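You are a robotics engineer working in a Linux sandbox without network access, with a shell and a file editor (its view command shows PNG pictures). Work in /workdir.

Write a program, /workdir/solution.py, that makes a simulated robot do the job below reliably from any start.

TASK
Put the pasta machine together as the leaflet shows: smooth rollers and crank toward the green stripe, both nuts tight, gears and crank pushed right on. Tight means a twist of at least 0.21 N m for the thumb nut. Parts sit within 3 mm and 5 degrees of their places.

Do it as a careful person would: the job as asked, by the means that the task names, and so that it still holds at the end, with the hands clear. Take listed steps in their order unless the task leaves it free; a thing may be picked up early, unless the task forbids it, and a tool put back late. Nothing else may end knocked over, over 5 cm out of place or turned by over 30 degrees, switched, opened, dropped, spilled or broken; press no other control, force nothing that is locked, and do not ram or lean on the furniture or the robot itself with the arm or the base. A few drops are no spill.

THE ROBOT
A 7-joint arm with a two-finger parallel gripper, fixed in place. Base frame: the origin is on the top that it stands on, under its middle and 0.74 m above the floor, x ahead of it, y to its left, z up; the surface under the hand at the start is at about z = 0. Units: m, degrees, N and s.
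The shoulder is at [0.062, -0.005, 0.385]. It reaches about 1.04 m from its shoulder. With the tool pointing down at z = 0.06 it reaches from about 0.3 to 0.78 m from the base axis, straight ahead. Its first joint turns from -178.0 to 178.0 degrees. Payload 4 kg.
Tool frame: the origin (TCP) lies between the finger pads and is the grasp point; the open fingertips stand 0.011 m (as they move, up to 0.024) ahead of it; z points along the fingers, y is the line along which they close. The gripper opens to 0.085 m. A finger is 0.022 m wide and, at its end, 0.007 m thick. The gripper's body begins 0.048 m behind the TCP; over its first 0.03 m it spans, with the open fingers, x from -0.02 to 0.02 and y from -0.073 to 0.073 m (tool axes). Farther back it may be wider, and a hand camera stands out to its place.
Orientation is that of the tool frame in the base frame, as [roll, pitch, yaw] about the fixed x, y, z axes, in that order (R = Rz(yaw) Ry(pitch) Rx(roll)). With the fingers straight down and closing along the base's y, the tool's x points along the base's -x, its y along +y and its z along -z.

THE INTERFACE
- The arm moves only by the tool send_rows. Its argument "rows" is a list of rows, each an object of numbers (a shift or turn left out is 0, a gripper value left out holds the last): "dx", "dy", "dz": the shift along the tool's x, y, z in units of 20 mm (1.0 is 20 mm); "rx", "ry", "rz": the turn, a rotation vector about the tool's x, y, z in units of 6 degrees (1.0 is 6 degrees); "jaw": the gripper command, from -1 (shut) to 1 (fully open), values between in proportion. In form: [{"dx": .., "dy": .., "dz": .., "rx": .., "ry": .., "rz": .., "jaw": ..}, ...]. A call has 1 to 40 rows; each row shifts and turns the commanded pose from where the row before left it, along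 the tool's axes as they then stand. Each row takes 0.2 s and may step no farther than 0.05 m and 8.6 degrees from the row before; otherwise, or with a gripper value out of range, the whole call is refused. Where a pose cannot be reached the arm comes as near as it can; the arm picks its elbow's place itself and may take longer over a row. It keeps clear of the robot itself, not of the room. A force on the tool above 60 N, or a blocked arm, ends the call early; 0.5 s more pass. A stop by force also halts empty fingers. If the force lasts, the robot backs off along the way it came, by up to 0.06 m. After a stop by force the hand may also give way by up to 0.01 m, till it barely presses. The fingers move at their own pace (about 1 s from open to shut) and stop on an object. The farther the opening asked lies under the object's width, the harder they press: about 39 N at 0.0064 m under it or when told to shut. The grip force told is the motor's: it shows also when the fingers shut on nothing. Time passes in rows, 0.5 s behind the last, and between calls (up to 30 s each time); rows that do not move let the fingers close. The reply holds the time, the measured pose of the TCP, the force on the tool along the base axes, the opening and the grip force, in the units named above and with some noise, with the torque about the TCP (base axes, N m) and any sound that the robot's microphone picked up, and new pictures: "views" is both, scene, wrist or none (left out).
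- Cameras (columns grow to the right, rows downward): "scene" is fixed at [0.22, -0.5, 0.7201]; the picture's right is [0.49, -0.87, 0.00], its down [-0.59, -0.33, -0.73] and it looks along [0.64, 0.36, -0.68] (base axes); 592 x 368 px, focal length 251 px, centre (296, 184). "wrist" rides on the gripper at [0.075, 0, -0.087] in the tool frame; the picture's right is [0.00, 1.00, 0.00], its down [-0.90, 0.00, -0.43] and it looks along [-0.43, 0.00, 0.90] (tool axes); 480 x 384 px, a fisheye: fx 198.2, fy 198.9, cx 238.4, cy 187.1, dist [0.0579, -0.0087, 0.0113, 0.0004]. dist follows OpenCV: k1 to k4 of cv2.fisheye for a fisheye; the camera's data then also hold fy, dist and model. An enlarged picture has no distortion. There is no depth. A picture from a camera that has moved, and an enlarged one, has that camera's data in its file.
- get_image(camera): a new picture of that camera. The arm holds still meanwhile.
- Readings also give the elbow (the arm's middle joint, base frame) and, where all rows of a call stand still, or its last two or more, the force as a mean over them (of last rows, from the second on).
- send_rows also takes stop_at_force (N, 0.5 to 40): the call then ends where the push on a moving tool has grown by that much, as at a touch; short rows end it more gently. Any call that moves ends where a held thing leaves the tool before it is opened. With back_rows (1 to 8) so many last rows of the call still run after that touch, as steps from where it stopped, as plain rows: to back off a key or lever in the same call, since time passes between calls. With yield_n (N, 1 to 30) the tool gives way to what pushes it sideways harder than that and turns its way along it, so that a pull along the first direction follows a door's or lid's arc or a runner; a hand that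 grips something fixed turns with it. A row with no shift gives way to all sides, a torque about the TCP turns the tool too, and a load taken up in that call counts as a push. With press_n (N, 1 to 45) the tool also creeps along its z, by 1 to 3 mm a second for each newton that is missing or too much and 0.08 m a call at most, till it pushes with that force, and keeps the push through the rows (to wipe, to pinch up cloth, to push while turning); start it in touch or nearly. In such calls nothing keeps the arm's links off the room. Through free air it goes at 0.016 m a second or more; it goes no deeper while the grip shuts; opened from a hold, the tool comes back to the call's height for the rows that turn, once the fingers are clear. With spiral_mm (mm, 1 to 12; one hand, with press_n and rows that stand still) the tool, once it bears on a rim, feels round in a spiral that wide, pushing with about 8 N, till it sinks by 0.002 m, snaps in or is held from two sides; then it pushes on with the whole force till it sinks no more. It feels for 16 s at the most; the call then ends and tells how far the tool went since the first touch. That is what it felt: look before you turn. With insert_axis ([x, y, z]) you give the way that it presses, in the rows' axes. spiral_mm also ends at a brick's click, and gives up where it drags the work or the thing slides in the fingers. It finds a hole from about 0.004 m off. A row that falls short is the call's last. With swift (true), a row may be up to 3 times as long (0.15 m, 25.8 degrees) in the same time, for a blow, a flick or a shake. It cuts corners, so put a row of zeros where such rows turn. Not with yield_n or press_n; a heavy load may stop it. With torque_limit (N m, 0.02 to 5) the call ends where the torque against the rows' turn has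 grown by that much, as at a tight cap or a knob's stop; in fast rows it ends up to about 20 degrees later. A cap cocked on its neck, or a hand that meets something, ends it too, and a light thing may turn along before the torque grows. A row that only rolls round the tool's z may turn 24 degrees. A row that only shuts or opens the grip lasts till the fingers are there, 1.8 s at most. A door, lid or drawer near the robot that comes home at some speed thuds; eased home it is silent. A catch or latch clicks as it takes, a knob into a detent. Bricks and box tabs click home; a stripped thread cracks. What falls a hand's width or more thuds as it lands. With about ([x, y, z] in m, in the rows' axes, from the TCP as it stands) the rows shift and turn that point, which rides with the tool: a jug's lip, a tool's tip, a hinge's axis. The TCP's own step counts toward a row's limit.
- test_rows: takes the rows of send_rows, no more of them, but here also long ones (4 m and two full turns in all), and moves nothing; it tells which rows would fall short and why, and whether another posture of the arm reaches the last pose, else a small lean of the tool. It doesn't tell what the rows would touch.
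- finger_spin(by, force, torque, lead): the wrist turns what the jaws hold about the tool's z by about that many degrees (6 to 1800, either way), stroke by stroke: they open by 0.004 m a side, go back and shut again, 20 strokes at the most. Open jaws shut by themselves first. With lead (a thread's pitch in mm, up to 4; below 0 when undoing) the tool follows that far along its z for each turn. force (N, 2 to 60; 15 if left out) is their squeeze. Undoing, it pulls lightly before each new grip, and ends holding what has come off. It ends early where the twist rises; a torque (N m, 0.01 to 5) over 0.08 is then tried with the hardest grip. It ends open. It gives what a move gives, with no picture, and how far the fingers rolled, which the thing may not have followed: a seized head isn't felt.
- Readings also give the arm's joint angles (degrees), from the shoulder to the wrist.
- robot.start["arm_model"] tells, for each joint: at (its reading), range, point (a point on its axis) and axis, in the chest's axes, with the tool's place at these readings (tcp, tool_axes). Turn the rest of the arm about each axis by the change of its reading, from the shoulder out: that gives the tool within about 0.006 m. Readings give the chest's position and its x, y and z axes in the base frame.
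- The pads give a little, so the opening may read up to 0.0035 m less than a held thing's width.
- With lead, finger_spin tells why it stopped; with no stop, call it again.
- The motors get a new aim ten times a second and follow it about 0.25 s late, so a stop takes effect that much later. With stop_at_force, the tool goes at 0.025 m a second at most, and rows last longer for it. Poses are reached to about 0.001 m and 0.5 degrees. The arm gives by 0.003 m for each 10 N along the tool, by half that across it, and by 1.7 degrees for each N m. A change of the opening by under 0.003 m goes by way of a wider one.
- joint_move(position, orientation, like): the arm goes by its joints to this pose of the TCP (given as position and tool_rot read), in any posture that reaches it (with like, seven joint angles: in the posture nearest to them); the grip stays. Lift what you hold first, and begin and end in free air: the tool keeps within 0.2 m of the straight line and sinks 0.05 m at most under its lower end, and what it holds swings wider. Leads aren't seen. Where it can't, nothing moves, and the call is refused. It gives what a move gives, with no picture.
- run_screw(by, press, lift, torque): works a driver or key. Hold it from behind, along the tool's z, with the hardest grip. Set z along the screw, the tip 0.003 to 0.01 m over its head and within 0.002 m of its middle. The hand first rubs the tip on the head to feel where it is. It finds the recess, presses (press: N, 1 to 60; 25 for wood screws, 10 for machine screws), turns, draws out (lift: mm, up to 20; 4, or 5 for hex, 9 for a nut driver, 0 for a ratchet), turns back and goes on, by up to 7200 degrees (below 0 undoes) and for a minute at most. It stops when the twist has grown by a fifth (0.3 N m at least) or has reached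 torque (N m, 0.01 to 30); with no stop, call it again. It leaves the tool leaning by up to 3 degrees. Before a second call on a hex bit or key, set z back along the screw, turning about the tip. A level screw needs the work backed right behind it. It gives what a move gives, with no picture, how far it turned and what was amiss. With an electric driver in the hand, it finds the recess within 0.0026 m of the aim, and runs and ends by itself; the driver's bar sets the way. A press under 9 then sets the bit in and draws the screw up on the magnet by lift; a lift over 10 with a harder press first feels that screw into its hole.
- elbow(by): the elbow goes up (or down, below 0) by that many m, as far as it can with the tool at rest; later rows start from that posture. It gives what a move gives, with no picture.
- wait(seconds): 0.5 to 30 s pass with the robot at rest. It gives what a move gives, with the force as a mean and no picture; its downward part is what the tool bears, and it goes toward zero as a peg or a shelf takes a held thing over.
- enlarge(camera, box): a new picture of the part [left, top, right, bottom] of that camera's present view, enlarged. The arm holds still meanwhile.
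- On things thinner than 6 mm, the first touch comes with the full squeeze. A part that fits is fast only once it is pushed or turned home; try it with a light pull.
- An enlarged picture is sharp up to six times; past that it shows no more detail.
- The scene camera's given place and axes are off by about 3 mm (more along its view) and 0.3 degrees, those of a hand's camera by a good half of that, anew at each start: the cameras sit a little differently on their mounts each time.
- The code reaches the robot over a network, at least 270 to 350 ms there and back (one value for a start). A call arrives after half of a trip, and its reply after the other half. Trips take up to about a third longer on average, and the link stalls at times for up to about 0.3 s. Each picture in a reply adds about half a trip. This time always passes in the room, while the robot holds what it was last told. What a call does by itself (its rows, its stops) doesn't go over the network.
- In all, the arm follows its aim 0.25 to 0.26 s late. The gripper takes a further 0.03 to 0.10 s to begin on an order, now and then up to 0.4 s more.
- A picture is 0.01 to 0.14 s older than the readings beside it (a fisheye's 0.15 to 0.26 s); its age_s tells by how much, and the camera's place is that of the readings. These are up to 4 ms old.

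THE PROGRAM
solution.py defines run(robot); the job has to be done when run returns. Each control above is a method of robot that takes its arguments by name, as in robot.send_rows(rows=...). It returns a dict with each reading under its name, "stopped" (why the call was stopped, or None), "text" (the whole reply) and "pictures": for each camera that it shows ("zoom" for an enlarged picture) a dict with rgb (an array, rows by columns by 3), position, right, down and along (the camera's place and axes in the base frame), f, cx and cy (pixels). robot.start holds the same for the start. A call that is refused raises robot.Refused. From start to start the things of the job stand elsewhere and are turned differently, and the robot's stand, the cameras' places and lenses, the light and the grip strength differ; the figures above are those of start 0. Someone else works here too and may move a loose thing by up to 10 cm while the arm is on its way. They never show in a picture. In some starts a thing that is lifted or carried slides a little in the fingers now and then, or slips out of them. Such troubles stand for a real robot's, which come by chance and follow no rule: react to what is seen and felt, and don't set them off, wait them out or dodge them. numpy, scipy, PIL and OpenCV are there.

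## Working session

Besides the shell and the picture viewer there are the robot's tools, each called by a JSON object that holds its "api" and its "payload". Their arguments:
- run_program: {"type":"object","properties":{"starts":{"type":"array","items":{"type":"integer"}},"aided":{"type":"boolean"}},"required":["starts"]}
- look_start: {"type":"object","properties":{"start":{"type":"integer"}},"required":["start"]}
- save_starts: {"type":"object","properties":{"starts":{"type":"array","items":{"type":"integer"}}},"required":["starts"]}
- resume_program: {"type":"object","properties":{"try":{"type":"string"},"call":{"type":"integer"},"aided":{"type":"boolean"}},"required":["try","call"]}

Start 0 reads:
time_s: 0.0
position: [0.3627, 0.2523, 0.3291]
tool_rot: [180.0, 0.0, -180.0]
contact_force: [0.2, -0.7, 0.3]
wrist_torque: [0.01, -0.02, -0.01]
finger_gap: 0.085
grasp_force: 0.0
joint angles: [27.1, 17.2, -16.2, 101.8, 5.4, 61.7, 134.8]
elbow: [0.173, 0.0485, 0.7869]
chest position: [-0.0001, -0.0, 0.3847]
chest axes: [[1.0, 0.0002, 0.0], [-0.0002, 1.0, 0.0], [0.0, 0.0, 1.0]]
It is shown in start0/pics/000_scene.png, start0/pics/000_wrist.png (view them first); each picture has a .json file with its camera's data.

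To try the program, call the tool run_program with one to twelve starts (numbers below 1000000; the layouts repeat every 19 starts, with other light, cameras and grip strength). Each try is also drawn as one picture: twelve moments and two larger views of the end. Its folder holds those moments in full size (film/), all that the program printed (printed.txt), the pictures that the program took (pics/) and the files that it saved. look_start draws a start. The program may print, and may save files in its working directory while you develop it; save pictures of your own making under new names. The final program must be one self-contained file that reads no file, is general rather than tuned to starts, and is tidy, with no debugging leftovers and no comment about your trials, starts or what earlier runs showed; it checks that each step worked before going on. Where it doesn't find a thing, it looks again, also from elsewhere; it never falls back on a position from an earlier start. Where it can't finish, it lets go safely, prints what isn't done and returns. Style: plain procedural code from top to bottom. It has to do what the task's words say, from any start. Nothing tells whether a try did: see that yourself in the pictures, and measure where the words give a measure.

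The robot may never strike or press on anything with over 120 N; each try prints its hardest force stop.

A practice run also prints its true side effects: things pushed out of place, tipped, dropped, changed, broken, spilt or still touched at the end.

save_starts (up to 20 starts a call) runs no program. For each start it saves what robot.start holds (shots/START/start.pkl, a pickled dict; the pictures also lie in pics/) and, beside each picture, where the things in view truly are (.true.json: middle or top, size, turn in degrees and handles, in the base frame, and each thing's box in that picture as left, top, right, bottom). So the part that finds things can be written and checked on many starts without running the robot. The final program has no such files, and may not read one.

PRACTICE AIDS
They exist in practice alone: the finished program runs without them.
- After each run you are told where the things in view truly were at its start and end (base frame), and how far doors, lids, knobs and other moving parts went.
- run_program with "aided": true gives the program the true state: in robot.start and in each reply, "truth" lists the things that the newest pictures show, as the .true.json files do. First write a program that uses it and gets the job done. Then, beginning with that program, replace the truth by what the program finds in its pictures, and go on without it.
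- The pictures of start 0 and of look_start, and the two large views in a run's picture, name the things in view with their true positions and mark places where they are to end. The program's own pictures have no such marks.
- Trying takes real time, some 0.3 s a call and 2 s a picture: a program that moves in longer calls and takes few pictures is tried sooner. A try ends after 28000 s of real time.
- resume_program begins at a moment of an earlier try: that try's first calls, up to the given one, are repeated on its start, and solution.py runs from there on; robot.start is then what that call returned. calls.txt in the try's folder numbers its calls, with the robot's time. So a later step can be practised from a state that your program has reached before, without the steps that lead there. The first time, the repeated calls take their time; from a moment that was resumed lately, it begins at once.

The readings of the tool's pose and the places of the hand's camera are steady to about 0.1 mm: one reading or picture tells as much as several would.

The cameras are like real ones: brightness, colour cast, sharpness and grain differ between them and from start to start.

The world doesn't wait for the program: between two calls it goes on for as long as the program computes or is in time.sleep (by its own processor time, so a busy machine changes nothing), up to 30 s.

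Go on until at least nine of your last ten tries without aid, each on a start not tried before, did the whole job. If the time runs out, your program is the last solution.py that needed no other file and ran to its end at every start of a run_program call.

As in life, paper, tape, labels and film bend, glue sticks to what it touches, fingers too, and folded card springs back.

```bash
cd /workdir; ls -laR . | head -50; cat start0/pics/*.json; nproc; free -g; python3 -c "import cv2, scipy, numpy; print(cv2.__version__, scipy.__version__, numpy.__version__)"; pip list 2>/dev/null
```

```text
.:
total 16
drwxr-xr-x  4 agent agent 4096 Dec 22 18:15 .
drwxr-xr-x 22 root  root  4096 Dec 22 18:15 ..
drwxr-xr-x  2 agent agent 4096 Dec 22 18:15 pics
drwxr-xr-x  3 agent agent 4096 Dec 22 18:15 start0

./pics:
total 8
drwxr-xr-x 2 agent agent 4096 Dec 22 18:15 .
drwxr-xr-x 4 agent agent 4096 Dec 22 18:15 ..

./start0:
total 12
drwxr-xr-x 3 agent agent 4096 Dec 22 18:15 .
drwxr-xr-x 4 agent agent 4096 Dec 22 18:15 ..
drwxr-xr-x 2 agent agent 4096 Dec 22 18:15 pics

./start0/pics:
total 604
drwxr-xr-x 2 agent agent   4096 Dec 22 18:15 .
drwxr-xr-x 3 agent agent   4096 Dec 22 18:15 ..
-rw-r--r-- 1 agent agent    194 Jan  1  1970 000_scene.json
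-rw-r--r-- 1 agent agent 349359 Jan  1  1970 000_scene.png
-rw-r--r-- 1 agent agent    271 Jan  1  1970 000_wrist.json
-rw-r--r-- 1 agent agent 247710 Jan  1  1970 000_wrist.png
{"position": [0.22, -0.5, 0.7201], "right": [0.4922, -0.8705, 0.0], "down": [-0.5906, -0.3339, -0.7346], "along": [0.6395, 0.3616, -0.6785], "f": 251.1, "cx": 296.0, "cy": 184.0, "age_s": 0.109}{"position": [0.2874, 0.2519, 0.4159], "right": [-0.0008, 1.0, 0.0002], "down": [0.9021, 0.0007, 0.4315], "along": [0.4315, 0.0006, -0.9021], "f": 198.2, "cx": 238.4, "cy": 187.1, "fy": 198.9, "dist": [0.0579, -0.0087, 0.0113, 0.0004], "model": "fisheye", "age_s": 0.195}2
               total        used        free      shared  buff/cache   available
Mem:               3           0           3           0           0           3
Swap:              0           0           0
4.12.0 1.16.1 2.3.5
```

View /workdir/start0/pics/000_scene.png

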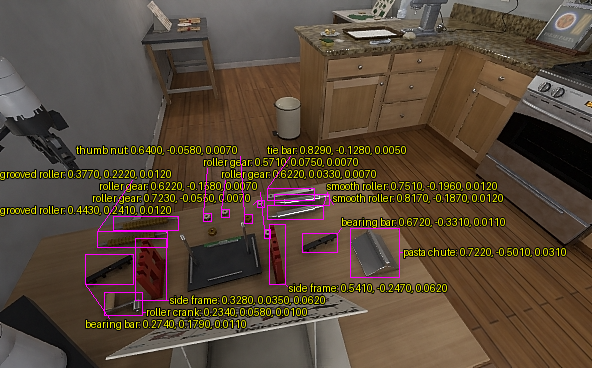

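View /workdir/start0/pics/000_wrist.png

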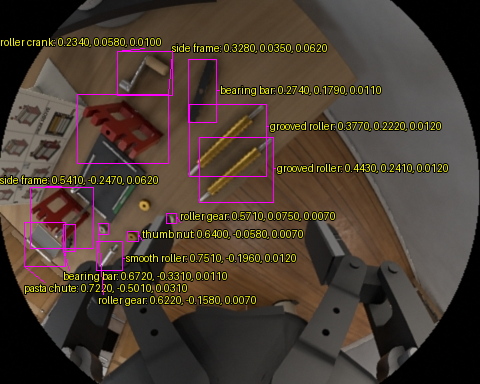

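{"api": "save_starts", "payload": {"starts": [0,1,2,3,4,5,6,7,8,9,10,11,12,13,14,15,16,17,18]}}

```text
shots/0: start.pkl, pics/000_scene.true.json, pics/000_wrist.true.json
shots/1: start.pkl, pics/000_scene.true.json, pics/000_wrist.true.json
shots/2: start.pkl, pics/000_scene.true.json, pics/000_wrist.true.json
shots/3: start.pkl, pics/000_scene.true.json, pics/000_wrist.true.json
shots/4: start.pkl, pics/000_scene.true.json, pics/000_wrist.true.json
shots/5: start.pkl, pics/000_scene.true.json, pics/000_wrist.true.json
shots/6: start.pkl, pics/000_scene.true.json, pics/000_wrist.true.json
shots/7: start.pkl, pics/000_scene.true.json, pics/000_wrist.true.json
shots/8: start.pkl, pics/000_scene.true.json, pics/000_wrist.true.json
shots/9: start.pkl, pics/000_scene.true.json, pics/000_wrist.true.json
shots/10: start.pkl, pics/000_scene.true.json, pics/000_wrist.true.json
shots/11: start.pkl, pics/000_scene.true.json, pics/000_wrist.true.json
shots/12: start.pkl, pics/000_scene.true.json, pics/000_wrist.true.json
shots/13: start.pkl, pics/000_scene.true.json, pics/000_wrist.true.json
shots/14: start.pkl, pics/000_scene.true.json, pics/000_wrist.true.json
shots/15: start.pkl, pics/000_scene.true.json, pics/000_wrist.true.json
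shots/16: start.pkl, pics/000_scene.true.json, pics/000_wrist.true.json
shots/17: start.pkl, pics/000_scene.true.json, pics/000_wrist.true.json
shots/18: start.pkl, pics/000_scene.true.json, pics/000_wrist.true.json
```

{"api": "look_start", "payload": {"start": 1}}

```text
time_s: 0.0
position: [0.5058, 0.228, 0.2719]
tool_rot: [180.0, 0.1, 180.0]
contact_force: [-0.7, 0.2, 0.5]
wrist_torque: [0.01, -0.01, 0.04]
finger_gap: 0.0853
grasp_force: 0.1
joint angles: [9.6, 36.2, -28.7, 86.3, 18.7, 62.2, 137.6]
elbow: [0.3039, 0.0369, 0.729]
chest position: [-0.0002, -0.0001, 0.3849]
chest axes: [[1.0, 0.0, 0.0], [0.0, 1.0, 0.0], [0.0, 0.0, 1.0]]
pictures: runs/002_start1/pics/000_scene.png, runs/002_start1/pics/000_wrist.png
```

```bash
cd /workdir; ls -R shots/0 runs; cat shots/0/pics/000_scene.true.json; echo; python3 -c "
import pickle
s=pickle.load(open('shots/0/start.pkl','rb'))
for k,v in s.items():
    if k=='pictures':
        for c,p in v.items(): print(c,{a:(b.shape if a=='rgb' else b) for a,b in p.items()})
    else: print(k,v)
"
```

```text
runs:
002_start1

runs/002_start1:
pics

runs/002_start1/pics:
000_scene.json
000_scene.png
000_wrist.json
000_wrist.png

shots/0:
pics
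start.pkl

shots/0/pics:
000_scene.json
000_scene.png
000_scene.true.json
000_wrist.json
000_wrist.png
000_wrist.true.json
{"time_s": 0.0, "things": [{"name": "side frame", "centre": [0.541, -0.247, 0.062], "size": [0.028, 0.124, 0.124], "yaw": 133.0, "tilt": 0, "foot_top_z": [0.0, 0.124], "box": [269, 224, 285, 284]}, {"name": "bearing bar", "centre": [0.672, -0.331, 0.011], "size": [0.016, 0.124, 0.023], "yaw": -124.0, "tilt": 0, "foot_top_z": [0.0, 0.023], "box": [302, 233, 337, 252]}, {"name": "side frame", "centre": [0.328, 0.035, 0.062], "size": [0.028, 0.124, 0.124], "yaw": 137.0, "tilt": 0, "foot_top_z": [0.0, 0.124], "box": [135, 238, 166, 300]}, {"name": "bearing bar", "centre": [0.274, 0.179, 0.011], "size": [0.016, 0.124, 0.023], "yaw": -110.0, "tilt": 0, "foot_top_z": [0.0, 0.023], "box": [85, 254, 133, 284]}, {"name": "pasta chute", "centre": [0.722, -0.501, 0.031], "size": [0.128, 0.11, 0.062], "yaw": -138.0, "tilt": 0, "foot_top_z": [0.0, 0.062], "box": [350, 228, 399, 277]}, {"name": "smooth roller", "centre": [0.817, -0.187, 0.012], "size": [0.024, 0.024, 0.216], "yaw": 40.0, "tilt": 90, "foot_top_z": [-0.002, 0.026], "box": [274, 194, 329, 205]}, {"name": "roller gear", "centre": [0.723, -0.055, 0.007], "size": [0.024, 0.024, 0.014], "yaw": 157.0, "tilt": 0, "foot_top_z": [0.0, 0.014], "box": [257, 200, 264, 207]}, {"name": "smooth roller", "centre": [0.751, -0.196, 0.012], "size": [0.024, 0.024, 0.216], "yaw": 45.0, "tilt": 90, "foot_top_z": [-0.002, 0.026], "box": [267, 205, 323, 219]}, {"name": "roller gear", "centre": [0.622, -0.158, 0.007], "size": [0.024, 0.024, 0.014], "yaw": 155.0, "tilt": 0, "foot_top_z": [0.0, 0.014], "box": [264, 229, 270, 238]}, {"name": "grooved roller", "centre": [0.443, 0.241, 0.012], "size": [0.024, 0.024, 0.216], "yaw":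 43.0, "tilt": 90, "foot_top_z": [-0.002, 0.026], "box": [113, 216, 178, 230]}, {"name": "roller gear", "centre": [0.622, 0.033, 0.007], "size": [0.024, 0.024, 0.014], "yaw": 154.0, "tilt": 0, "foot_top_z": [0.0, 0.014], "box": [221, 209, 229, 217]}, {"name": "grooved roller", "centre": [0.377, 0.222, 0.012], "size": [0.024, 0.024, 0.216], "yaw": 43.0, "tilt": 90, "foot_top_z": [-0.002, 0.026], "box": [97, 231, 167, 247]}, {"name": "roller gear", "centre": [0.571, 0.075, 0.007], "size": [0.024, 0.024, 0.014], "yaw": -110.0, "tilt": 0, "foot_top_z": [0.0, 0.014], "box": [203, 213, 211, 221]}, {"name": "tie bar", "centre": [0.829, -0.128, 0.005], "size": [0.188, 0.018, 0.01], "yaw": 133.0, "tilt": 0, "foot_top_z": [0.0, 0.01], "box": [267, 188, 314, 200]}, {"name": "roller crank", "centre": [0.234, 0.058, 0.01], "size": [0.09, 0.02, 0.078], "yaw": 143.0, "tilt": 90, "foot_top_z": [0.0, 0.02], "box": [104, 292, 142, 315]}, {"name": "thumb nut", "centre": [0.64, -0.058, 0.007], "size": [0.028, 0.028, 0.014], "yaw": -130.0, "tilt": 0, "foot_top_z": [0.0, 0.014], "box": [244, 214, 252, 223]}]}
stopped None
text time_s: 0.0
position: [0.3627, 0.2523, 0.3291]
tool_rot: [180.0, 0.0, -180.0]
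contact_force: [0.2, -0.7, 0.3]
wrist_torque: [0.01, -0.02, -0.01]
finger_gap: 0.085
grasp_force: 0.0
joint angles: [27.1, 17.2, -16.2, 101.8, 5.4, 61.7, 134.8]
elbow: [0.173, 0.0485, 0.7869]
chest position: [-0.0001, -0.0, 0.3847]
chest axes: [[1.0, 0.0002, 0.0], [-0.0002, 1.0, 0.0], [0.0, 0.0, 1.0]]
time_s 0.0
position [0.3627, 0.2523, 0.3291]
tool_rot [180.0, 0.0, -180.0]
contact_force [0.2, -0.7, 0.3]
wrist_torque [0.01, -0.02, -0.01]
finger_gap 0.085
grasp_force 0.0
joint angles [27.1, 17.2, -16.2, 101.8, 5.4, 61.7, 134.8]
elbow [0.173, 0.0485, 0.7869]
chest position [-0.0001, -0.0, 0.3847]
chest axes [[1.0, 0.0002, 0.0], [-0.0002, 1.0, 0.0], [0.0, 0.0, 1.0]]
scene {'position': array([ 0.22  , -0.5   ,  0.7201]), 'right': array([ 0.4922, -0.8705,  0.    ]), 'down': array([-0.5906, -0.3339, -0.7346]), 'along': array([ 0.6395,  0.3616, -0.6785]), 'f': 251.1, 'cx': 296.0, 'cy': 184.0, 'age_s': 0.109, 'rgb': (368, 592, 3)}
wrist {'position': array([0.2874, 0.2519, 0.4159]), 'right': array([-8.e-04,  1.e+00,  2.e-04]), 'down': array([9.021e-01, 7.000e-04, 4.315e-01]), 'along': array([ 4.315e-01,  6.000e-04, -9.021e-01]), 'f': 198.2, 'cx': 238.4, 'cy': 187.1, 'fy': 198.9, 'dist': array([ 0.0579, -0.0087,  0.0113,  0.0004]), 'model': 'fisheye', 'age_s': 0.195, 'rgb': (384, 480, 3)}
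arm_model {'at': [27.1, 17.24, -16.22, 101.82, 5.39, 61.7, 134.82], 'range': [[-175.0, 175.0], [-126.0, 126.0], [-175.0, 175.0], [2.0, 145.0], [-175.0, 175.0], [-117.0, 117.0], [-175.0, 175.0]], 'point': [[0.06, 0.0, -0.1283], [0.0624, -0.0048, 0.0], [0.1209, 0.0179, 0.201], [0.1721, 0.051, 0.4024], [0.2971, 0.1859, 0.3041], [0.3627, 0.2522, 0.2539], [0.3626, 0.2523, 0.0864]], 'axis': [[0.0, 0.0, 1.0], [-0.4556, 0.8902, 0.0], [-0.2638, -0.135, -0.9551], [-0.6749, 0.7333, 0.0828], [-0.6205, -0.6246, 0.4741], [-0.7094, 0.7048, 0.0], [0.0, 0.0, 1.0]], 'slides': [False, False, False, False, False, False, False], 'tcp': [0.3626, 0.2523, -0.0556], 'tool_axes': [[-1.0, -0.0001, 0.0], [-0.0001, 1.0, 0.0], [0.0, 0.0, -1.0]]}
```

View /workdir/runs/002_start1/pics/000_scene.png

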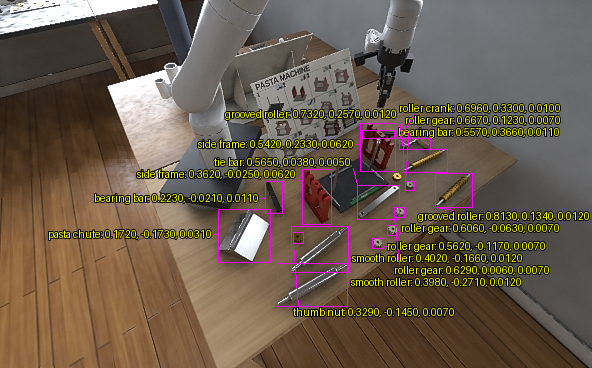

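View /workdir/runs/002_start1/pics/000_wrist.png

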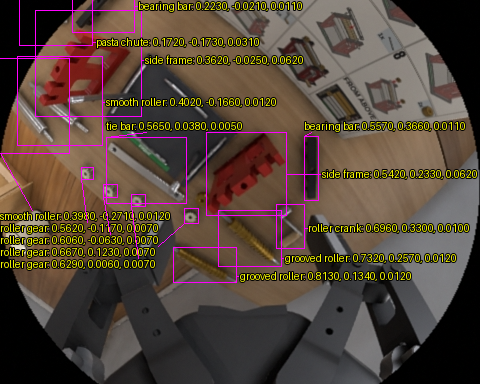

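```bash
cd /workdir; mkdir -p tmp; cat > sheet.py <<'E'
import pickle,sys,cv2,numpy as np
ims=[]
for i in range(19):
    s=pickle.load(open(f'shots/{i}/start.pkl','rb'))
    p=s['pictures']['scene']
    im=p['rgb'][:,:,::-1].copy()
    print(i,s['position'],s['tool_rot'],p['position'],p['along'],p['f'],im.shape, s['chest position'], s['pictures']['wrist']['f'])
    cv2.putText(im,str(i),(5,25),0,1,(0,255,255),2)
    ims.append(cv2.resize(im,(592,368)))
ims.append(np.zeros_like(ims[0]))
for k in range(3):
    sub=ims[k*6:k*6+6] if k<2 else ims[12:20]
    while len(sub)%3: sub.append(np.zeros_like(ims[0]))
    cv2.imwrite(f'tmp/sheet{k}.png',np.vstack([np.hstack(sub[j:j+3]) for j in range(0,len(sub),3)]))
E
python3 sheet.py
```

```text
0 [0.3627, 0.2523, 0.3291] [180.0, 0.0, -180.0] [ 0.22   -0.5     0.7201] [ 0.6395  0.3616 -0.6785] 251.1 (368, 592, 3) [-0.0001, -0.0, 0.3847] 198.2
1 [0.5058, 0.228, 0.2719] [180.0, 0.1, 180.0] [ 0.4  -0.5   0.72] [-0.1278  0.6061 -0.7851] 263.3 (368, 592, 3) [-0.0002, -0.0001, 0.3849] 198.2
2 [0.4841, 0.0121, 0.3096] [180.0, 0.1, 180.0] [ 0.05   -0.5     0.5601] [ 0.0595  0.7806 -0.6223] 256.4 (368, 592, 3) [-0.0001, 0.0001, 0.3848] 198.2
3 [0.4971, -0.1128, 0.3273] [-180.0, 0.0, 180.0] [0.4    0.5    0.7201] [ 0.3432 -0.4111 -0.8445] 259.7 (368, 592, 3) [-0.0001, -0.0002, 0.3847] 198.2
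4 [0.5423, 0.0372, 0.2592] [180.0, 0.1, 180.0] [ 0.4  -0.5   0.72] [ 0.19    0.5761 -0.795 ] 240.3 (368, 592, 3) [-0.0001, -0.0001, 0.3848] 198.2
5 [0.5194, 0.1595, 0.3103] [-180.0, 0.0, -180.0] [ 0.05 -0.5   0.72] [ 0.631   0.3146 -0.7091] 298.2 (368, 592, 3) [0.0002, 0.0001, 0.3848] 198.2
6 [0.392, 0.1511, 0.3216] [180.0, 0.0, 180.0] [0.4  0.5  0.72] [-0.0934 -0.5091 -0.8556] 297.6 (368, 592, 3) [0.0001, -0.0, 0.3846] 198.2
7 [0.5109, -0.1864, 0.2759] [-180.0, 0.1, -180.0] [ 0.22 -0.5   0.56] [ 0.6325  0.4892 -0.6005] 272.3 (368, 592, 3) [0.0001, 0.0, 0.3847] 198.2
8 [0.4931, -0.2285, 0.3512] [-180.0, 0.0, 180.0] [ 0.05   -0.5     0.7201] [ 0.7692  0.3483 -0.5358] 239.6 (368, 592, 3) [-0.0, 0.0002, 0.3849] 198.2
9 [0.3643, 0.4347, 0.2833] [-180.0, 0.0, -180.0] [0.22 0.65 0.72] [ 0.2046 -0.3711 -0.9058] 246.9 (368, 592, 3) [-0.0001, 0.0001, 0.385] 198.2
10 [0.4943, 0.2263, 0.2824] [180.0, 0.0, 180.0] [ 0.4  -0.5   0.56] [ 0.4371  0.6591 -0.612 ] 238.3 (368, 592, 3) [0.0, 0.0, 0.3848] 198.2
11 [0.4505, 0.255, 0.351] [180.0, 0.0, 180.0] [0.22 0.5  0.56] [ 0.0638 -0.7547 -0.653 ] 197.3 (368, 592, 3) [-0.0001, 0.0, 0.3847] 198.2
12 [0.5404, -0.0575, 0.3408] [180.0, 0.0, 180.0] [ 0.22 -0.65  0.56] [-0.1292  0.8681 -0.4793] 230.0 (368, 592, 3) [-0.0001, -0.0001, 0.3849] 198.2
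13 [0.459, 0.1286, 0.2949] [-180.0, 0.0, -180.0] [0.22 0.65 0.72] [ 0.2999 -0.6835 -0.6655] 243.8 (368, 592, 3) [0.0001, 0.0002, 0.3848] 198.2
14 [0.4558, -0.2553, 0.3514] [-180.0, 0.0, -180.0] [0.4    0.5    0.5601] [-0.2491 -0.7053 -0.6637] 234.7 (368, 592, 3) [-0.0, -0.0, 0.3849] 198.2
15 [0.5434, -0.0094, 0.3456] [-180.0, 0.0, -180.0] [ 0.22   -0.65    0.7201] [ 0.732   0.4165 -0.5392] 229.2 (368, 592, 3) [0.0001, 0.0001, 0.3849] 198.2
16 [0.4049, -0.3622, 0.2774] [-180.0, 0.0, -180.0] [0.4  0.5  0.72] [-0.0702 -0.6393 -0.7658] 278.1 (368, 592, 3) [0.0, 0.0001, 0.3847] 198.2
17 [0.4892, -0.2368, 0.31] [-180.0, 0.0, -180.0] [0.22 0.5  0.72] [ 0.4723 -0.5275 -0.7061] 274.3 (368, 592, 3) [0.0001, 0.0, 0.385] 198.2
18 [0.5436, -0.0045, 0.2453] [180.0, 0.1, 180.0] [ 0.05   -0.65    0.7201] [-0.013   0.7792 -0.6267] 263.0 (368, 592, 3) [0.0001, 0.0001, 0.3849] 198.2
```

View /workdir/tmp/sheet0.png

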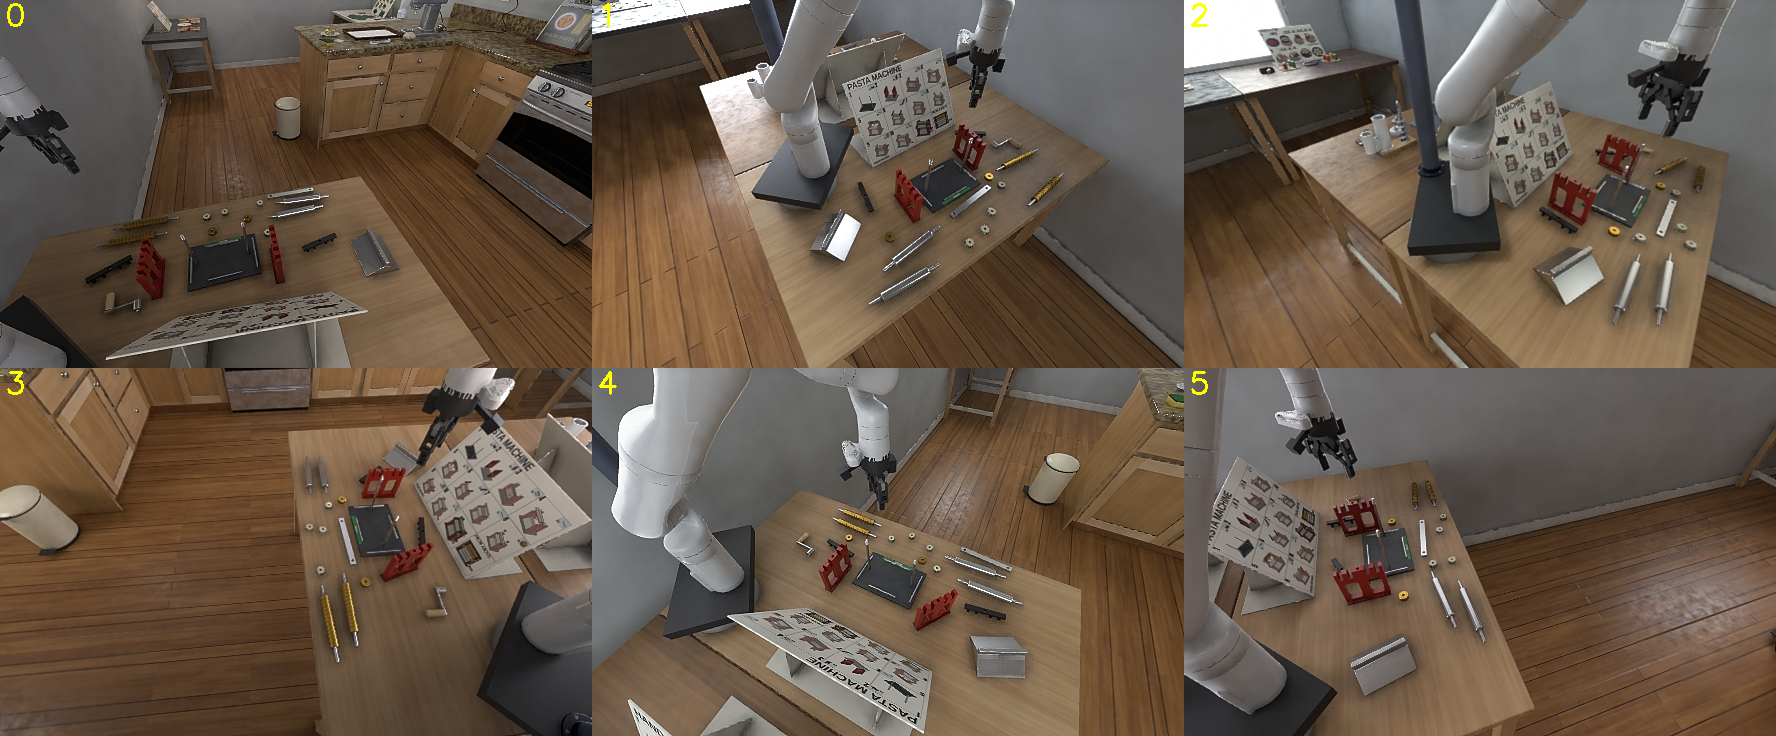

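View /workdir/tmp/sheet1.png

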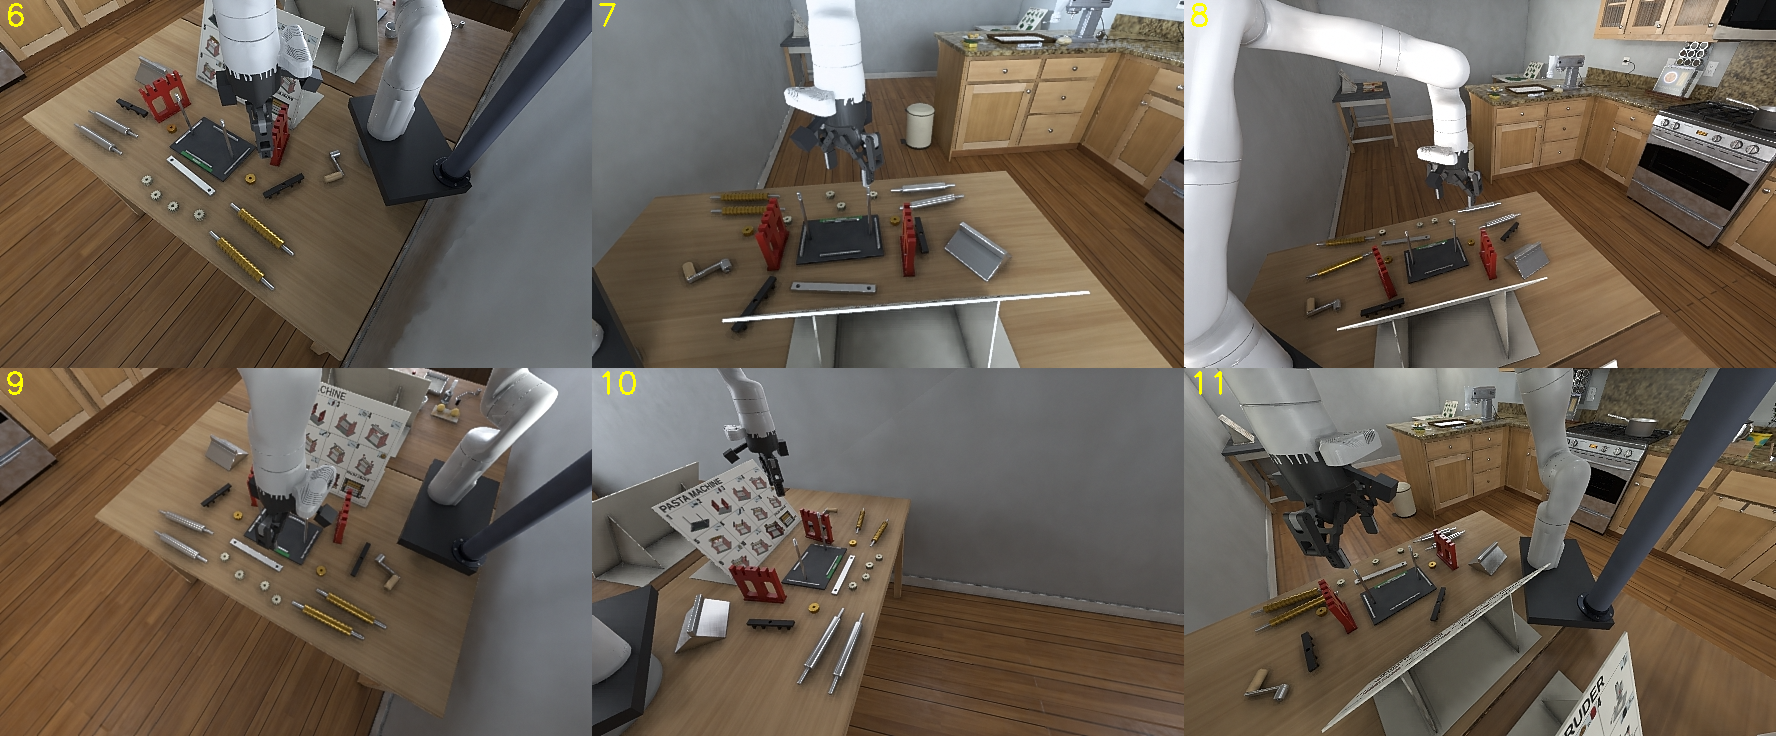

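View /workdir/tmp/sheet2.png

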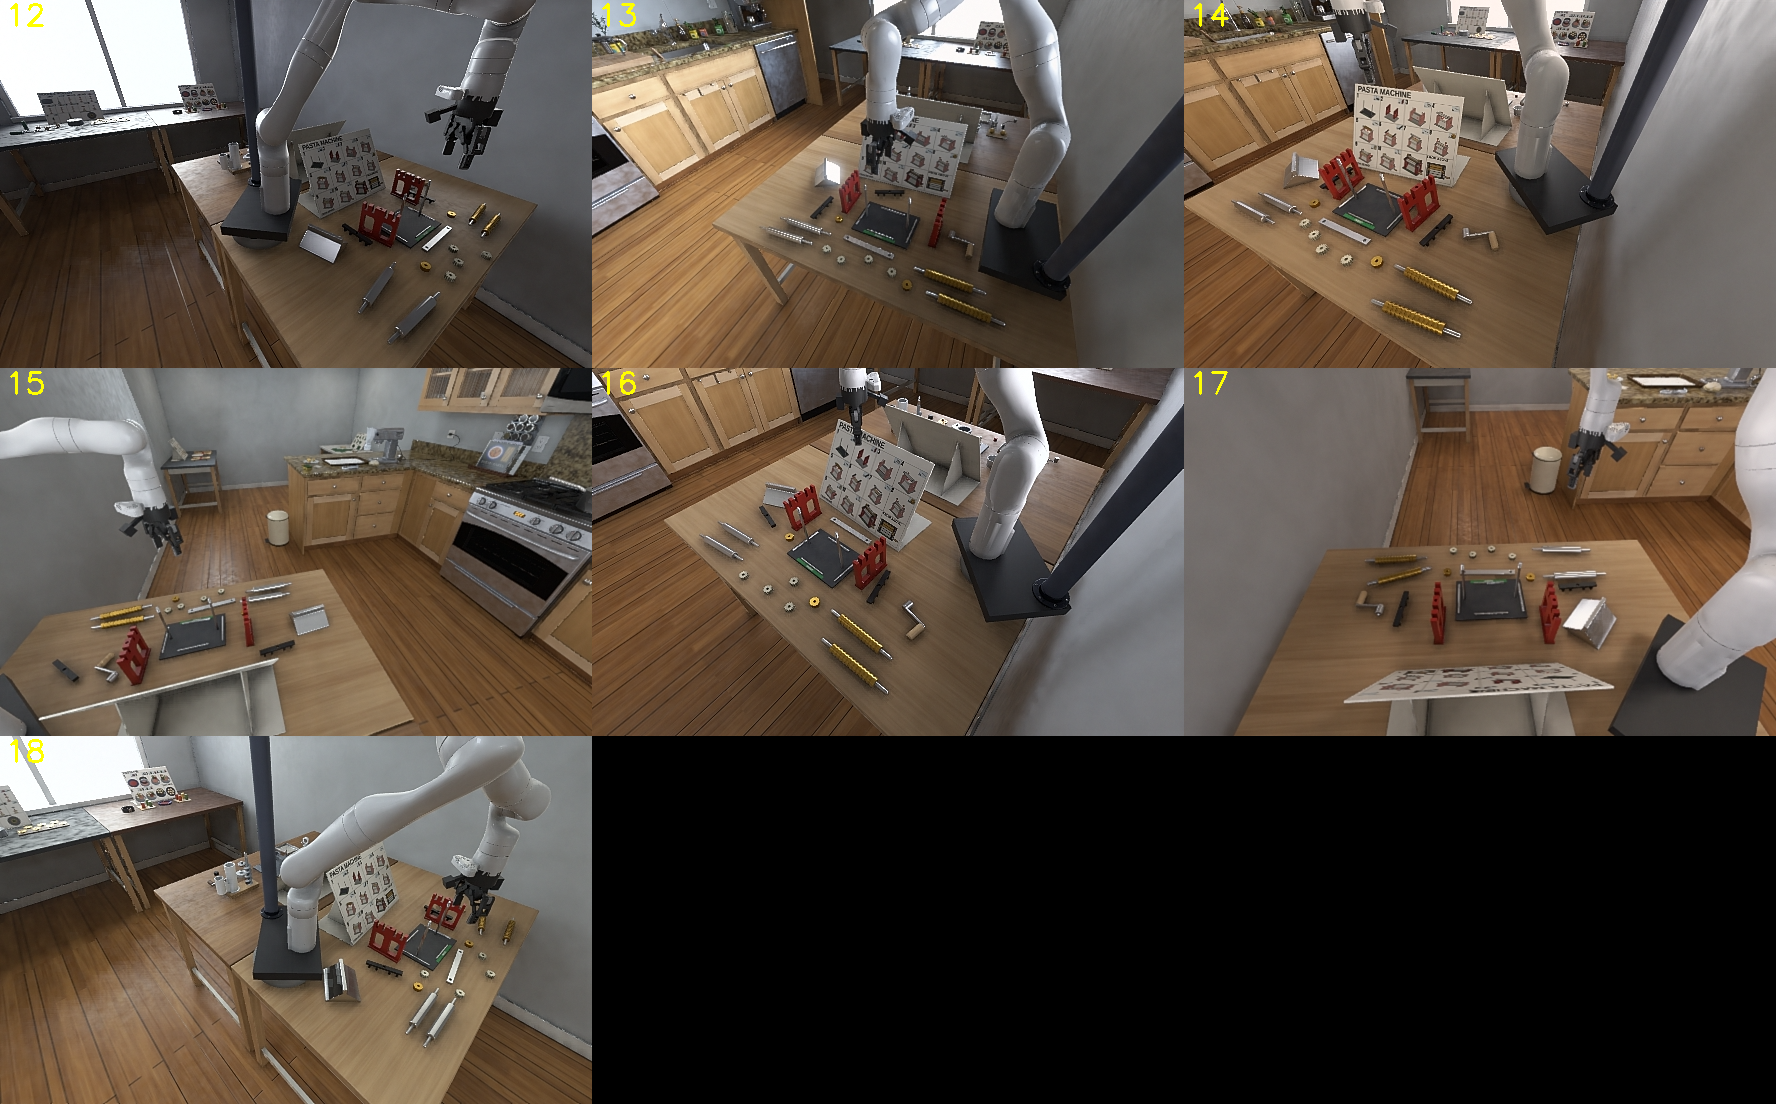

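```bash
cd /workdir; python3 - <<'E'
import json
for i in range(19):
    T={}
    for c in ('scene','wrist'):
        for t in json.load(open(f'shots/{i}/pics/000_{c}.true.json'))['things']:
            T[(t['name'],tuple(t['centre']))]=t
    if i in (1,14):
      print('start',i)
      for k,t in sorted(T.items()): print('  ',{a:b for a,b in t.items() if a!='box'})
    print(i,len(T),sorted(set(k[0] for k in T)))
E
cat > solution.py <<'E'
import numpy as np
def run(robot):
    r=robot.enlarge(camera="scene",box=[165,80,285,190])
    print(r['text'])
    print({k:(v.shape if k=='rgb' else v) for k,v in r['pictures']['zoom'].items()})
    for b in ([165,80,230,135],[220,85,285,140],[165,125,230,180],[220,135,285,190]):
        r=robot.enlarge(camera="scene",box=b)
    r=robot.enlarge(camera="scene",box=[130,165,250,245])
    print(r.keys())
    print(r.get('truth'))
E
```

```text
0 16 ['bearing bar', 'grooved roller', 'pasta chute', 'roller crank', 'roller gear', 'side frame', 'smooth roller', 'thumb nut', 'tie bar']
start 1
   {'name': 'bearing bar', 'centre': [0.223, -0.021, 0.011], 'size': [0.016, 0.124, 0.023], 'yaw': 34.0, 'tilt': 0, 'foot_top_z': [0.0, 0.023]}
   {'name': 'bearing bar', 'centre': [0.557, 0.366, 0.011], 'size': [0.016, 0.124, 0.023], 'yaw': 98.0, 'tilt': 0, 'foot_top_z': [0.0, 0.023]}
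   {'name': 'grooved roller', 'centre': [0.732, 0.257, 0.012], 'size': [0.024, 0.024, 0.216], 'yaw': -49.0, 'tilt': 90, 'foot_top_z': [-0.002, 0.026]}
   {'name': 'grooved roller', 'centre': [0.813, 0.134, 0.012], 'size': [0.024, 0.024, 0.216], 'yaw': -39.0, 'tilt': 90, 'foot_top_z': [-0.002, 0.026]}
   {'name': 'pasta chute', 'centre': [0.172, -0.173, 0.031], 'size': [0.128, 0.11, 0.062], 'yaw': -97.0, 'tilt': 0, 'foot_top_z': [0.0, 0.062]}
   {'name': 'roller crank', 'centre': [0.696, 0.33, 0.01], 'size': [0.09, 0.02, 0.078], 'yaw': 45.0, 'tilt': 90, 'foot_top_z': [0.0, 0.02]}
   {'name': 'roller gear', 'centre': [0.562, -0.117, 0.007], 'size': [0.024, 0.024, 0.014], 'yaw': -143.0, 'tilt': 0, 'foot_top_z': [0.0, 0.014]}
   {'name': 'roller gear', 'centre': [0.606, -0.063, 0.007], 'size': [0.024, 0.024, 0.014], 'yaw': 18.0, 'tilt': 0, 'foot_top_z': [0.0, 0.014]}
   {'name': 'roller gear', 'centre': [0.629, 0.006, 0.007], 'size': [0.024, 0.024, 0.014], 'yaw': -108.0, 'tilt': 0, 'foot_top_z': [0.0, 0.014]}
   {'name': 'roller gear', 'centre': [0.667, 0.123, 0.007], 'size': [0.024, 0.024, 0.014], 'yaw': 18.0, 'tilt': 0, 'foot_top_z': [0.0, 0.014]}
   {'name': 'side frame', 'centre': [0.362, -0.025, 0.062], 'size': [0.028, 0.124, 0.124], 'yaw': 40.0, 'tilt': 0, 'foot_top_z': [0.0, 0.124]}
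   {'name': 'side frame', 'centre': [0.542, 0.233, 0.062], 'size': [0.028, 0.124, 0.124], 'yaw': 39.0, 'tilt': 0, 'foot_top_z': [0.0, 0.124]}
   {'name': 'smooth roller', 'centre': [0.398, -0.271, 0.012], 'size': [0.024, 0.024, 0.216], 'yaw': -49.0, 'tilt': 90, 'foot_top_z': [-0.002, 0.026]}
   {'name': 'smooth roller', 'centre': [0.402, -0.166, 0.012], 'size': [0.024, 0.024, 0.216], 'yaw': -40.0, 'tilt': 90, 'foot_top_z': [-0.002, 0.026]}
   {'name': 'thumb nut', 'centre': [0.329, -0.145, 0.007], 'size': [0.028, 0.028, 0.014], 'yaw': 50.0, 'tilt': 0, 'foot_top_z': [0.0, 0.014]}
   {'name': 'tie bar', 'centre': [0.565, 0.038, 0.005], 'size': [0.188, 0.018, 0.01], 'yaw': 50.0, 'tilt': 0, 'foot_top_z': [0.0, 0.01]}
1 16 ['bearing bar', 'grooved roller', 'pasta chute', 'roller crank', 'roller gear', 'side frame', 'smooth roller', 'thumb nut', 'tie bar']
2 16 ['bearing bar', 'grooved roller', 'pasta chute', 'roller crank', 'roller gear', 'side frame', 'smooth roller', 'thumb nut', 'tie bar']
3 16 ['bearing bar', 'grooved roller', 'pasta chute', 'roller crank', 'roller gear', 'side frame', 'smooth roller', 'thumb nut', 'tie bar']
4 16 ['bearing bar', 'grooved roller', 'pasta chute', 'roller crank', 'roller gear', 'side frame', 'smooth roller', 'thumb nut', 'tie bar']
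5 16 ['bearing bar', 'grooved roller', 'pasta chute', 'roller crank', 'roller gear', 'side frame', 'smooth roller', 'thumb nut', 'tie bar']
6 16 ['bearing bar', 'grooved roller', 'pasta chute', 'roller crank', 'roller gear', 'side frame', 'smooth roller', 'thumb nut', 'tie bar']
7 16 ['bearing bar', 'grooved roller', 'pasta chute', 'roller crank', 'roller gear', 'side frame', 'smooth roller', 'thumb nut', 'tie bar']
8 16 ['bearing bar', 'grooved roller', 'pasta chute', 'roller crank', 'roller gear', 'side frame', 'smooth roller', 'thumb nut', 'tie bar']
9 16 ['bearing bar', 'grooved roller', 'pasta chute', 'roller crank', 'roller gear', 'side frame', 'smooth roller', 'thumb nut', 'tie bar']
10 16 ['bearing bar', 'grooved roller', 'pasta chute', 'roller crank', 'roller gear', 'side frame', 'smooth roller', 'thumb nut', 'tie bar']
11 16 ['bearing bar', 'grooved roller', 'pasta chute', 'roller crank', 'roller gear', 'side frame', 'smooth roller', 'thumb nut', 'tie bar']
12 16 ['bearing bar', 'grooved roller', 'pasta chute', 'roller crank', 'roller gear', 'side frame', 'smooth roller', 'thumb nut', 'tie bar']
13 16 ['bearing bar', 'grooved roller', 'pasta chute', 'roller crank', 'roller gear', 'side frame', 'smooth roller', 'thumb nut', 'tie bar']
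start 14
   {'name': 'bearing bar', 'centre': [0.375, 0.066, 0.011], 'size': [0.016, 0.124, 0.023], 'yaw': 126.0, 'tilt': 0, 'foot_top_z': [0.0, 0.023]}
   {'name': 'bearing bar', 'centre': [0.666, -0.28, 0.011], 'size': [0.016, 0.124, 0.023], 'yaw': 133.0, 'tilt': 0, 'foot_top_z': [0.0, 0.023]}
   {'name': 'grooved roller', 'centre': [0.42, 0.212, 0.012], 'size': [0.024, 0.024, 0.216], 'yaw': 46.0, 'tilt': 90, 'foot_top_z': [-0.002, 0.026]}
   {'name': 'grooved roller', 'centre': [0.469, 0.274, 0.012], 'size': [0.024, 0.024, 0.216], 'yaw': 52.0, 'tilt': 90, 'foot_top_z': [-0.002, 0.026]}
   {'name': 'pasta chute', 'centre': [0.8, -0.368, 0.031], 'size': [0.128, 0.11, 0.062], 'yaw': -81.0, 'tilt': 0, 'foot_top_z': [0.0, 0.062]}
   {'name': 'roller crank', 'centre': [0.269, 0.133, 0.01], 'size': [0.09, 0.02, 0.078], 'yaw': 171.0, 'tilt': 90, 'foot_top_z': [0.0, 0.02]}
   {'name': 'roller gear', 'centre': [0.614, 0.079, 0.007], 'size': [0.024, 0.024, 0.014], 'yaw': -124.0, 'tilt': 0, 'foot_top_z': [0.0, 0.014]}
   {'name': 'roller gear', 'centre': [0.679, 0.021, 0.007], 'size': [0.024, 0.024, 0.014], 'yaw': 172.0, 'tilt': 0, 'foot_top_z': [0.0, 0.014]}
   {'name': 'roller gear', 'centre': [0.706, -0.037, 0.007], 'size': [0.024, 0.024, 0.014], 'yaw': -107.0, 'tilt': 0, 'foot_top_z': [0.0, 0.014]}
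   {'name': 'roller gear', 'centre': [0.739, -0.093, 0.007], 'size': [0.024, 0.024, 0.014], 'yaw': 129.0, 'tilt': 0, 'foot_top_z': [0.0, 0.014]}
   {'name': 'side frame', 'centre': [0.403, -0.01, 0.062], 'size': [0.028, 0.124, 0.124], 'yaw': 127.0, 'tilt': 0, 'foot_top_z': [0.0, 0.124]}
   {'name': 'side frame', 'centre': [0.627, -0.229, 0.062], 'size': [0.028, 0.124, 0.124], 'yaw': 142.0, 'tilt': 0, 'foot_top_z': [0.0, 0.124]}
   {'name': 'smooth roller', 'centre': [0.832, -0.211, 0.012], 'size': [0.024, 0.024, 0.216], 'yaw': 45.0, 'tilt': 90, 'foot_top_z': [-0.002, 0.026]}
   {'name': 'smooth roller', 'centre': [0.901, -0.197, 0.012], 'size': [0.024, 0.024, 0.216], 'yaw': 45.0, 'tilt': 90, 'foot_top_z': [-0.002, 0.026]}
   {'name': 'thumb nut', 'centre': [0.726, -0.175, 0.007], 'size': [0.028, 0.028, 0.014], 'yaw': 138.0, 'tilt': 0, 'foot_top_z': [0.0, 0.014]}
   {'name': 'tie bar', 'centre': [0.629, -0.026, 0.005], 'size': [0.188, 0.018, 0.01], 'yaw': 136.0, 'tilt': 0, 'foot_top_z': [0.0, 0.01]}
14 16 ['bearing bar', 'grooved roller', 'pasta chute', 'roller crank', 'roller gear', 'side frame', 'smooth roller', 'thumb nut', 'tie bar']
15 16 ['bearing bar', 'grooved roller', 'pasta chute', 'roller crank', 'roller gear', 'side frame', 'smooth roller', 'thumb nut', 'tie bar']
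16 16 ['bearing bar', 'grooved roller', 'pasta chute', 'roller crank', 'roller gear', 'side frame', 'smooth roller', 'thumb nut', 'tie bar']
17 16 ['bearing bar', 'grooved roller', 'pasta chute', 'roller crank', 'roller gear', 'side frame', 'smooth roller', 'thumb nut', 'tie bar']
18 16 ['bearing bar', 'grooved roller', 'pasta chute', 'roller crank', 'roller gear', 'side frame', 'smooth roller', 'thumb nut', 'tie bar']
```

{"api": "run_program", "payload": {"starts": [14], "aided": true}}

```text
start 14: the program ran to its end; ended at 3 s after 6 calls; force stops 0; side effects: none; picture: runs/003_start14/film.png
truly, at the start (base frame, m): side frame middle [0.627, -0.229, 0.062], turned 142.0 degrees; bearing bar middle [0.666, -0.28, 0.011], turned 133.0 degrees; side frame middle [0.403, -0.01, 0.062], turned 127.0 degrees; bearing bar middle [0.375, 0.066, 0.011], turned 126.0 degrees; pasta chute middle [0.8, -0.368, 0.031], turned -81.0 degrees; smooth roller middle [0.901, -0.197, 0.012], turned 45.0 degrees; roller gear middle [0.739, -0.093, 0.007], turned 129.0 degrees; smooth roller middle [0.832, -0.211, 0.012], turned 45.0 degrees; roller gear middle [0.706, -0.037, 0.007], turned -107.0 degrees; grooved roller middle [0.469, 0.274, 0.012], turned 52.0 degrees; roller gear middle [0.679, 0.021, 0.007], turned 172.0 degrees; grooved roller middle [0.42, 0.212, 0.012], turned 46.0 degrees; roller gear middle [0.614, 0.079, 0.007], turned -124.0 degrees; tie bar middle [0.629, -0.026, 0.005], turned 136.0 degrees; roller crank middle [0.269, 0.133, 0.01], turned 171.0 degrees; thumb nut middle [0.726, -0.175, 0.007], turned 138.0 degrees
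truly, at the end (base frame, m): side frame middle [0.627, -0.229, 0.062], turned 142.0 degrees; bearing bar middle [0.666, -0.28, 0.011], turned 133.0 degrees; side frame middle [0.403, -0.01, 0.062], turned 127.0 degrees; bearing bar middle [0.375, 0.066, 0.011], turned 126.0 degrees; pasta chute middle [0.8, -0.368, 0.031], turned -81.0 degrees; smooth roller middle [0.901, -0.197, 0.012], turned 45.0 degrees; roller gear middle [0.739, -0.093, 0.007], turned 129.0 degrees; smooth roller middle [0.832, -0.211, 0.012], turned 45.0 degrees; roller gear middle [0.706, -0.037, 0.007], turned -107.0 degrees; grooved roller middle [0.469, 0.274, 0.012], turned 52.0 degrees; roller gear middle [0.679, 0.021, 0.007], turned 172.0 degrees; grooved roller middle [0.42, 0.212, 0.012], turned 46.0 degrees; roller gear middle [0.614, 0.079, 0.007], turned -124.0 degrees; tie bar middle [0.629, -0.026, 0.005], turned 136.0 degrees; roller crank middle [0.269, 0.133, 0.01], turned 171.0 degrees; thumb nut middle [0.726, -0.175, 0.007], turned 138.0 degrees
ray([-0.2491, -0.7053, -0.6637]), 'f': 785.3, 'cx': 533.5, 'cy': 347.9, 'age_s': 0.025, 'rgb': (368, 592, 3)}
dict_keys(['stopped', 'text', '4.60 times; it has an f, cx and cy of its own', 'truth', 'pictures'])
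[{'name': 'side frame', 'centre': [0.627, -0.229, 0.062], 'size': [0.028, 0.124, 0.124], 'yaw': 142.0, 'tilt': 0, 'foot_top_z': [0.0, 0.124]}, {'name': 'bearing bar', 'centre': [0.666, -0.28, 0.011], 'size': [0.016, 0.124, 0.023], 'yaw': 133.0, 'tilt': 0, 'foot_top_z': [0.0, 0.023]}, {'name': 'side frame', 'centre': [0.403, -0.01, 0.062], 'size': [0.028, 0.124, 0.124], 'yaw': 127.0, 'tilt': 0, 'foot_top_z': [0.0, 0.124]}, {'name': 'bearing bar', 'centre': [0.375, 0.066, 0.011], 'size': [0.016, 0.124, 0.023], 'yaw': 126.0, 'tilt': 0, 'foot_top_z': [0.0, 0.023]}, {'name': 'pasta chute', 'centre': [0.8, -0.368, 0.031], 'size': [0.128, 0.11, 0.062], 'yaw': -81.0, 'tilt': 0, 'foot_top_z': [0.0, 0.062]}, {'name': 'smooth roller', 'centre': [0.901, -0.197, 0.012], 'size': [0.024, 0.024, 0.216], 'yaw': 45.0, 'tilt': 90, 'foot_top_z': [-0.002, 0.026]}, {'name': 'roller gear', 'centre': [0.739, -0.093, 0.007], 'size': [0.024, 0.024, 0.014], 'yaw': 129.0, 'tilt': 0, 'foot_top_z': [0.0, 0.014]}, {'name': 'smooth roller', 'centre': [0.832, -0.211, 0.012], 'size': [0.024, 0.024, 0.216], 'yaw': 45.0, 'tilt': 90, 'foot_top_z': [-0.002, 0.026]}, {'name': 'roller gear', 'centre': [0.706, -0.037, 0.007], 'size': [0.024, 0.024, 0.014], 'yaw': -107.0, 'tilt': 0, 'foot_top_z': [0.0, 0.014]}, {'name': 'grooved roller', 'centre': [0.469, 0.274, 0.012], 'size': [0.024, 0.024, 0.216], 'yaw': 52.0, 'tilt': 90, 'foot_top_z': [-0.002, 0.026]}, {'name': 'roller gear', 'centre': [0.679, 0.021, 0.007], 'size': [0.024, 0.024, 0.014], 'yaw': 172.0, 'tilt': 0, 'foot_top_z': [0.0, 0.014]}, {'name': 'grooved roller', 'centre': [0.42, 0.212, 0.012], 'size': [0.024, 0.024, 0.216], 'yaw': 46.0, 'tilt': 90, 'foot_top_z': [-0.002, 0.026]}, {'name': 'roller gear', 'centre': [0.614, 0.079, 0.007], 'size': [0.024,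 0.024, 0.014], 'yaw': -124.0, 'tilt': 0, 'foot_top_z': [0.0, 0.014]}, {'name': 'tie bar', 'centre': [0.629, -0.026, 0.005], 'size': [0.188, 0.018, 0.01], 'yaw': 136.0, 'tilt': 0, 'foot_top_z': [0.0, 0.01]}, {'name': 'roller crank', 'centre': [0.269, 0.133, 0.01], 'size': [0.09, 0.02, 0.078], 'yaw': 171.0, 'tilt': 90, 'foot_top_z': [0.0, 0.02]}, {'name': 'thumb nut', 'centre': [0.726, -0.175, 0.007], 'size': [0.028, 0.028, 0.014], 'yaw': 138.0, 'tilt': 0, 'foot_top_z': [0.0, 0.014]}]
```

```bash
cd /workdir; ls -R runs/003_start14; cat runs/003_start14/calls.txt; cat runs/003_start14/printed.txt | head -20 | cut -c1-600
```

```text
runs/003_start14:
calls.txt
film
film.png
pics
printed.txt
solution.py

runs/003_start14/film:
00_0s.png
01_0s.png
02_0s.png
03_0s.png
04_0s.png
05_0s.png
06_3s.png
07_3s.png
08_3s.png
09_3s.png
10_3s.png
11_3s.png

runs/003_start14/pics:
000_scene.json
000_scene.png
000_wrist.json
000_wrist.png
001_zoom.json
001_zoom.png
002_zoom.json
002_zoom.png
003_zoom.json
003_zoom.png
004_zoom.json
004_zoom.png
005_zoom.json
005_zoom.png
006_zoom.json
006_zoom.png
1 0.2 s enlarge
2 0.7 s enlarge
3 1.1 s enlarge
4 1.6 s enlarge
5 2.1 s enlarge
6 2.6 s enlarge
3.35 times; it has an f, cx and cy of its own
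{'position': array([0.4   , 0.5   , 0.5601]), 'right': array([-0.9429,  0.333 ,  0.    ]), 'down': array([ 0.221 ,  0.6259, -0.748 ]), 'along': array([-0.2491, -0.7053, -0.6637]), 'f': 785.3, 'cx': 533.5, 'cy': 347.9, 'age_s': 0.025, 'rgb': (368, 592, 3)}
dict_keys(['stopped', 'text', '4.60 times; it has an f, cx and cy of its own', 'truth', 'pictures'])
[{'name': 'side frame', 'centre': [0.627, -0.229, 0.062], 'size': [0.028, 0.124, 0.124], 'yaw': 142.0, 'tilt': 0, 'foot_top_z': [0.0, 0.124]}, {'name': 'bearing bar', 'centre': [0.666, -0.28, 0.011], 'size': [0.016, 0.124, 0.023], 'yaw': 133.0, 'tilt': 0, 'foot_top_z': [0.0, 0.023]}, {'name': 'side frame', 'centre': [0.403, -0.01, 0.062], 'size': [0.028, 0.124, 0.124], 'yaw': 127.0, 'tilt': 0, 'foot_top_z': [0.0, 0.124]}, {'name': 'bearing bar', 'centre': [0.375, 0.066, 0.011], 'size': [0.016, 0.124, 0.023], 'yaw': 126.0, 'tilt': 0, 'foot_top_z': [0.0, 0.023]}, {'name': 'pasta chute', 'centre'
```

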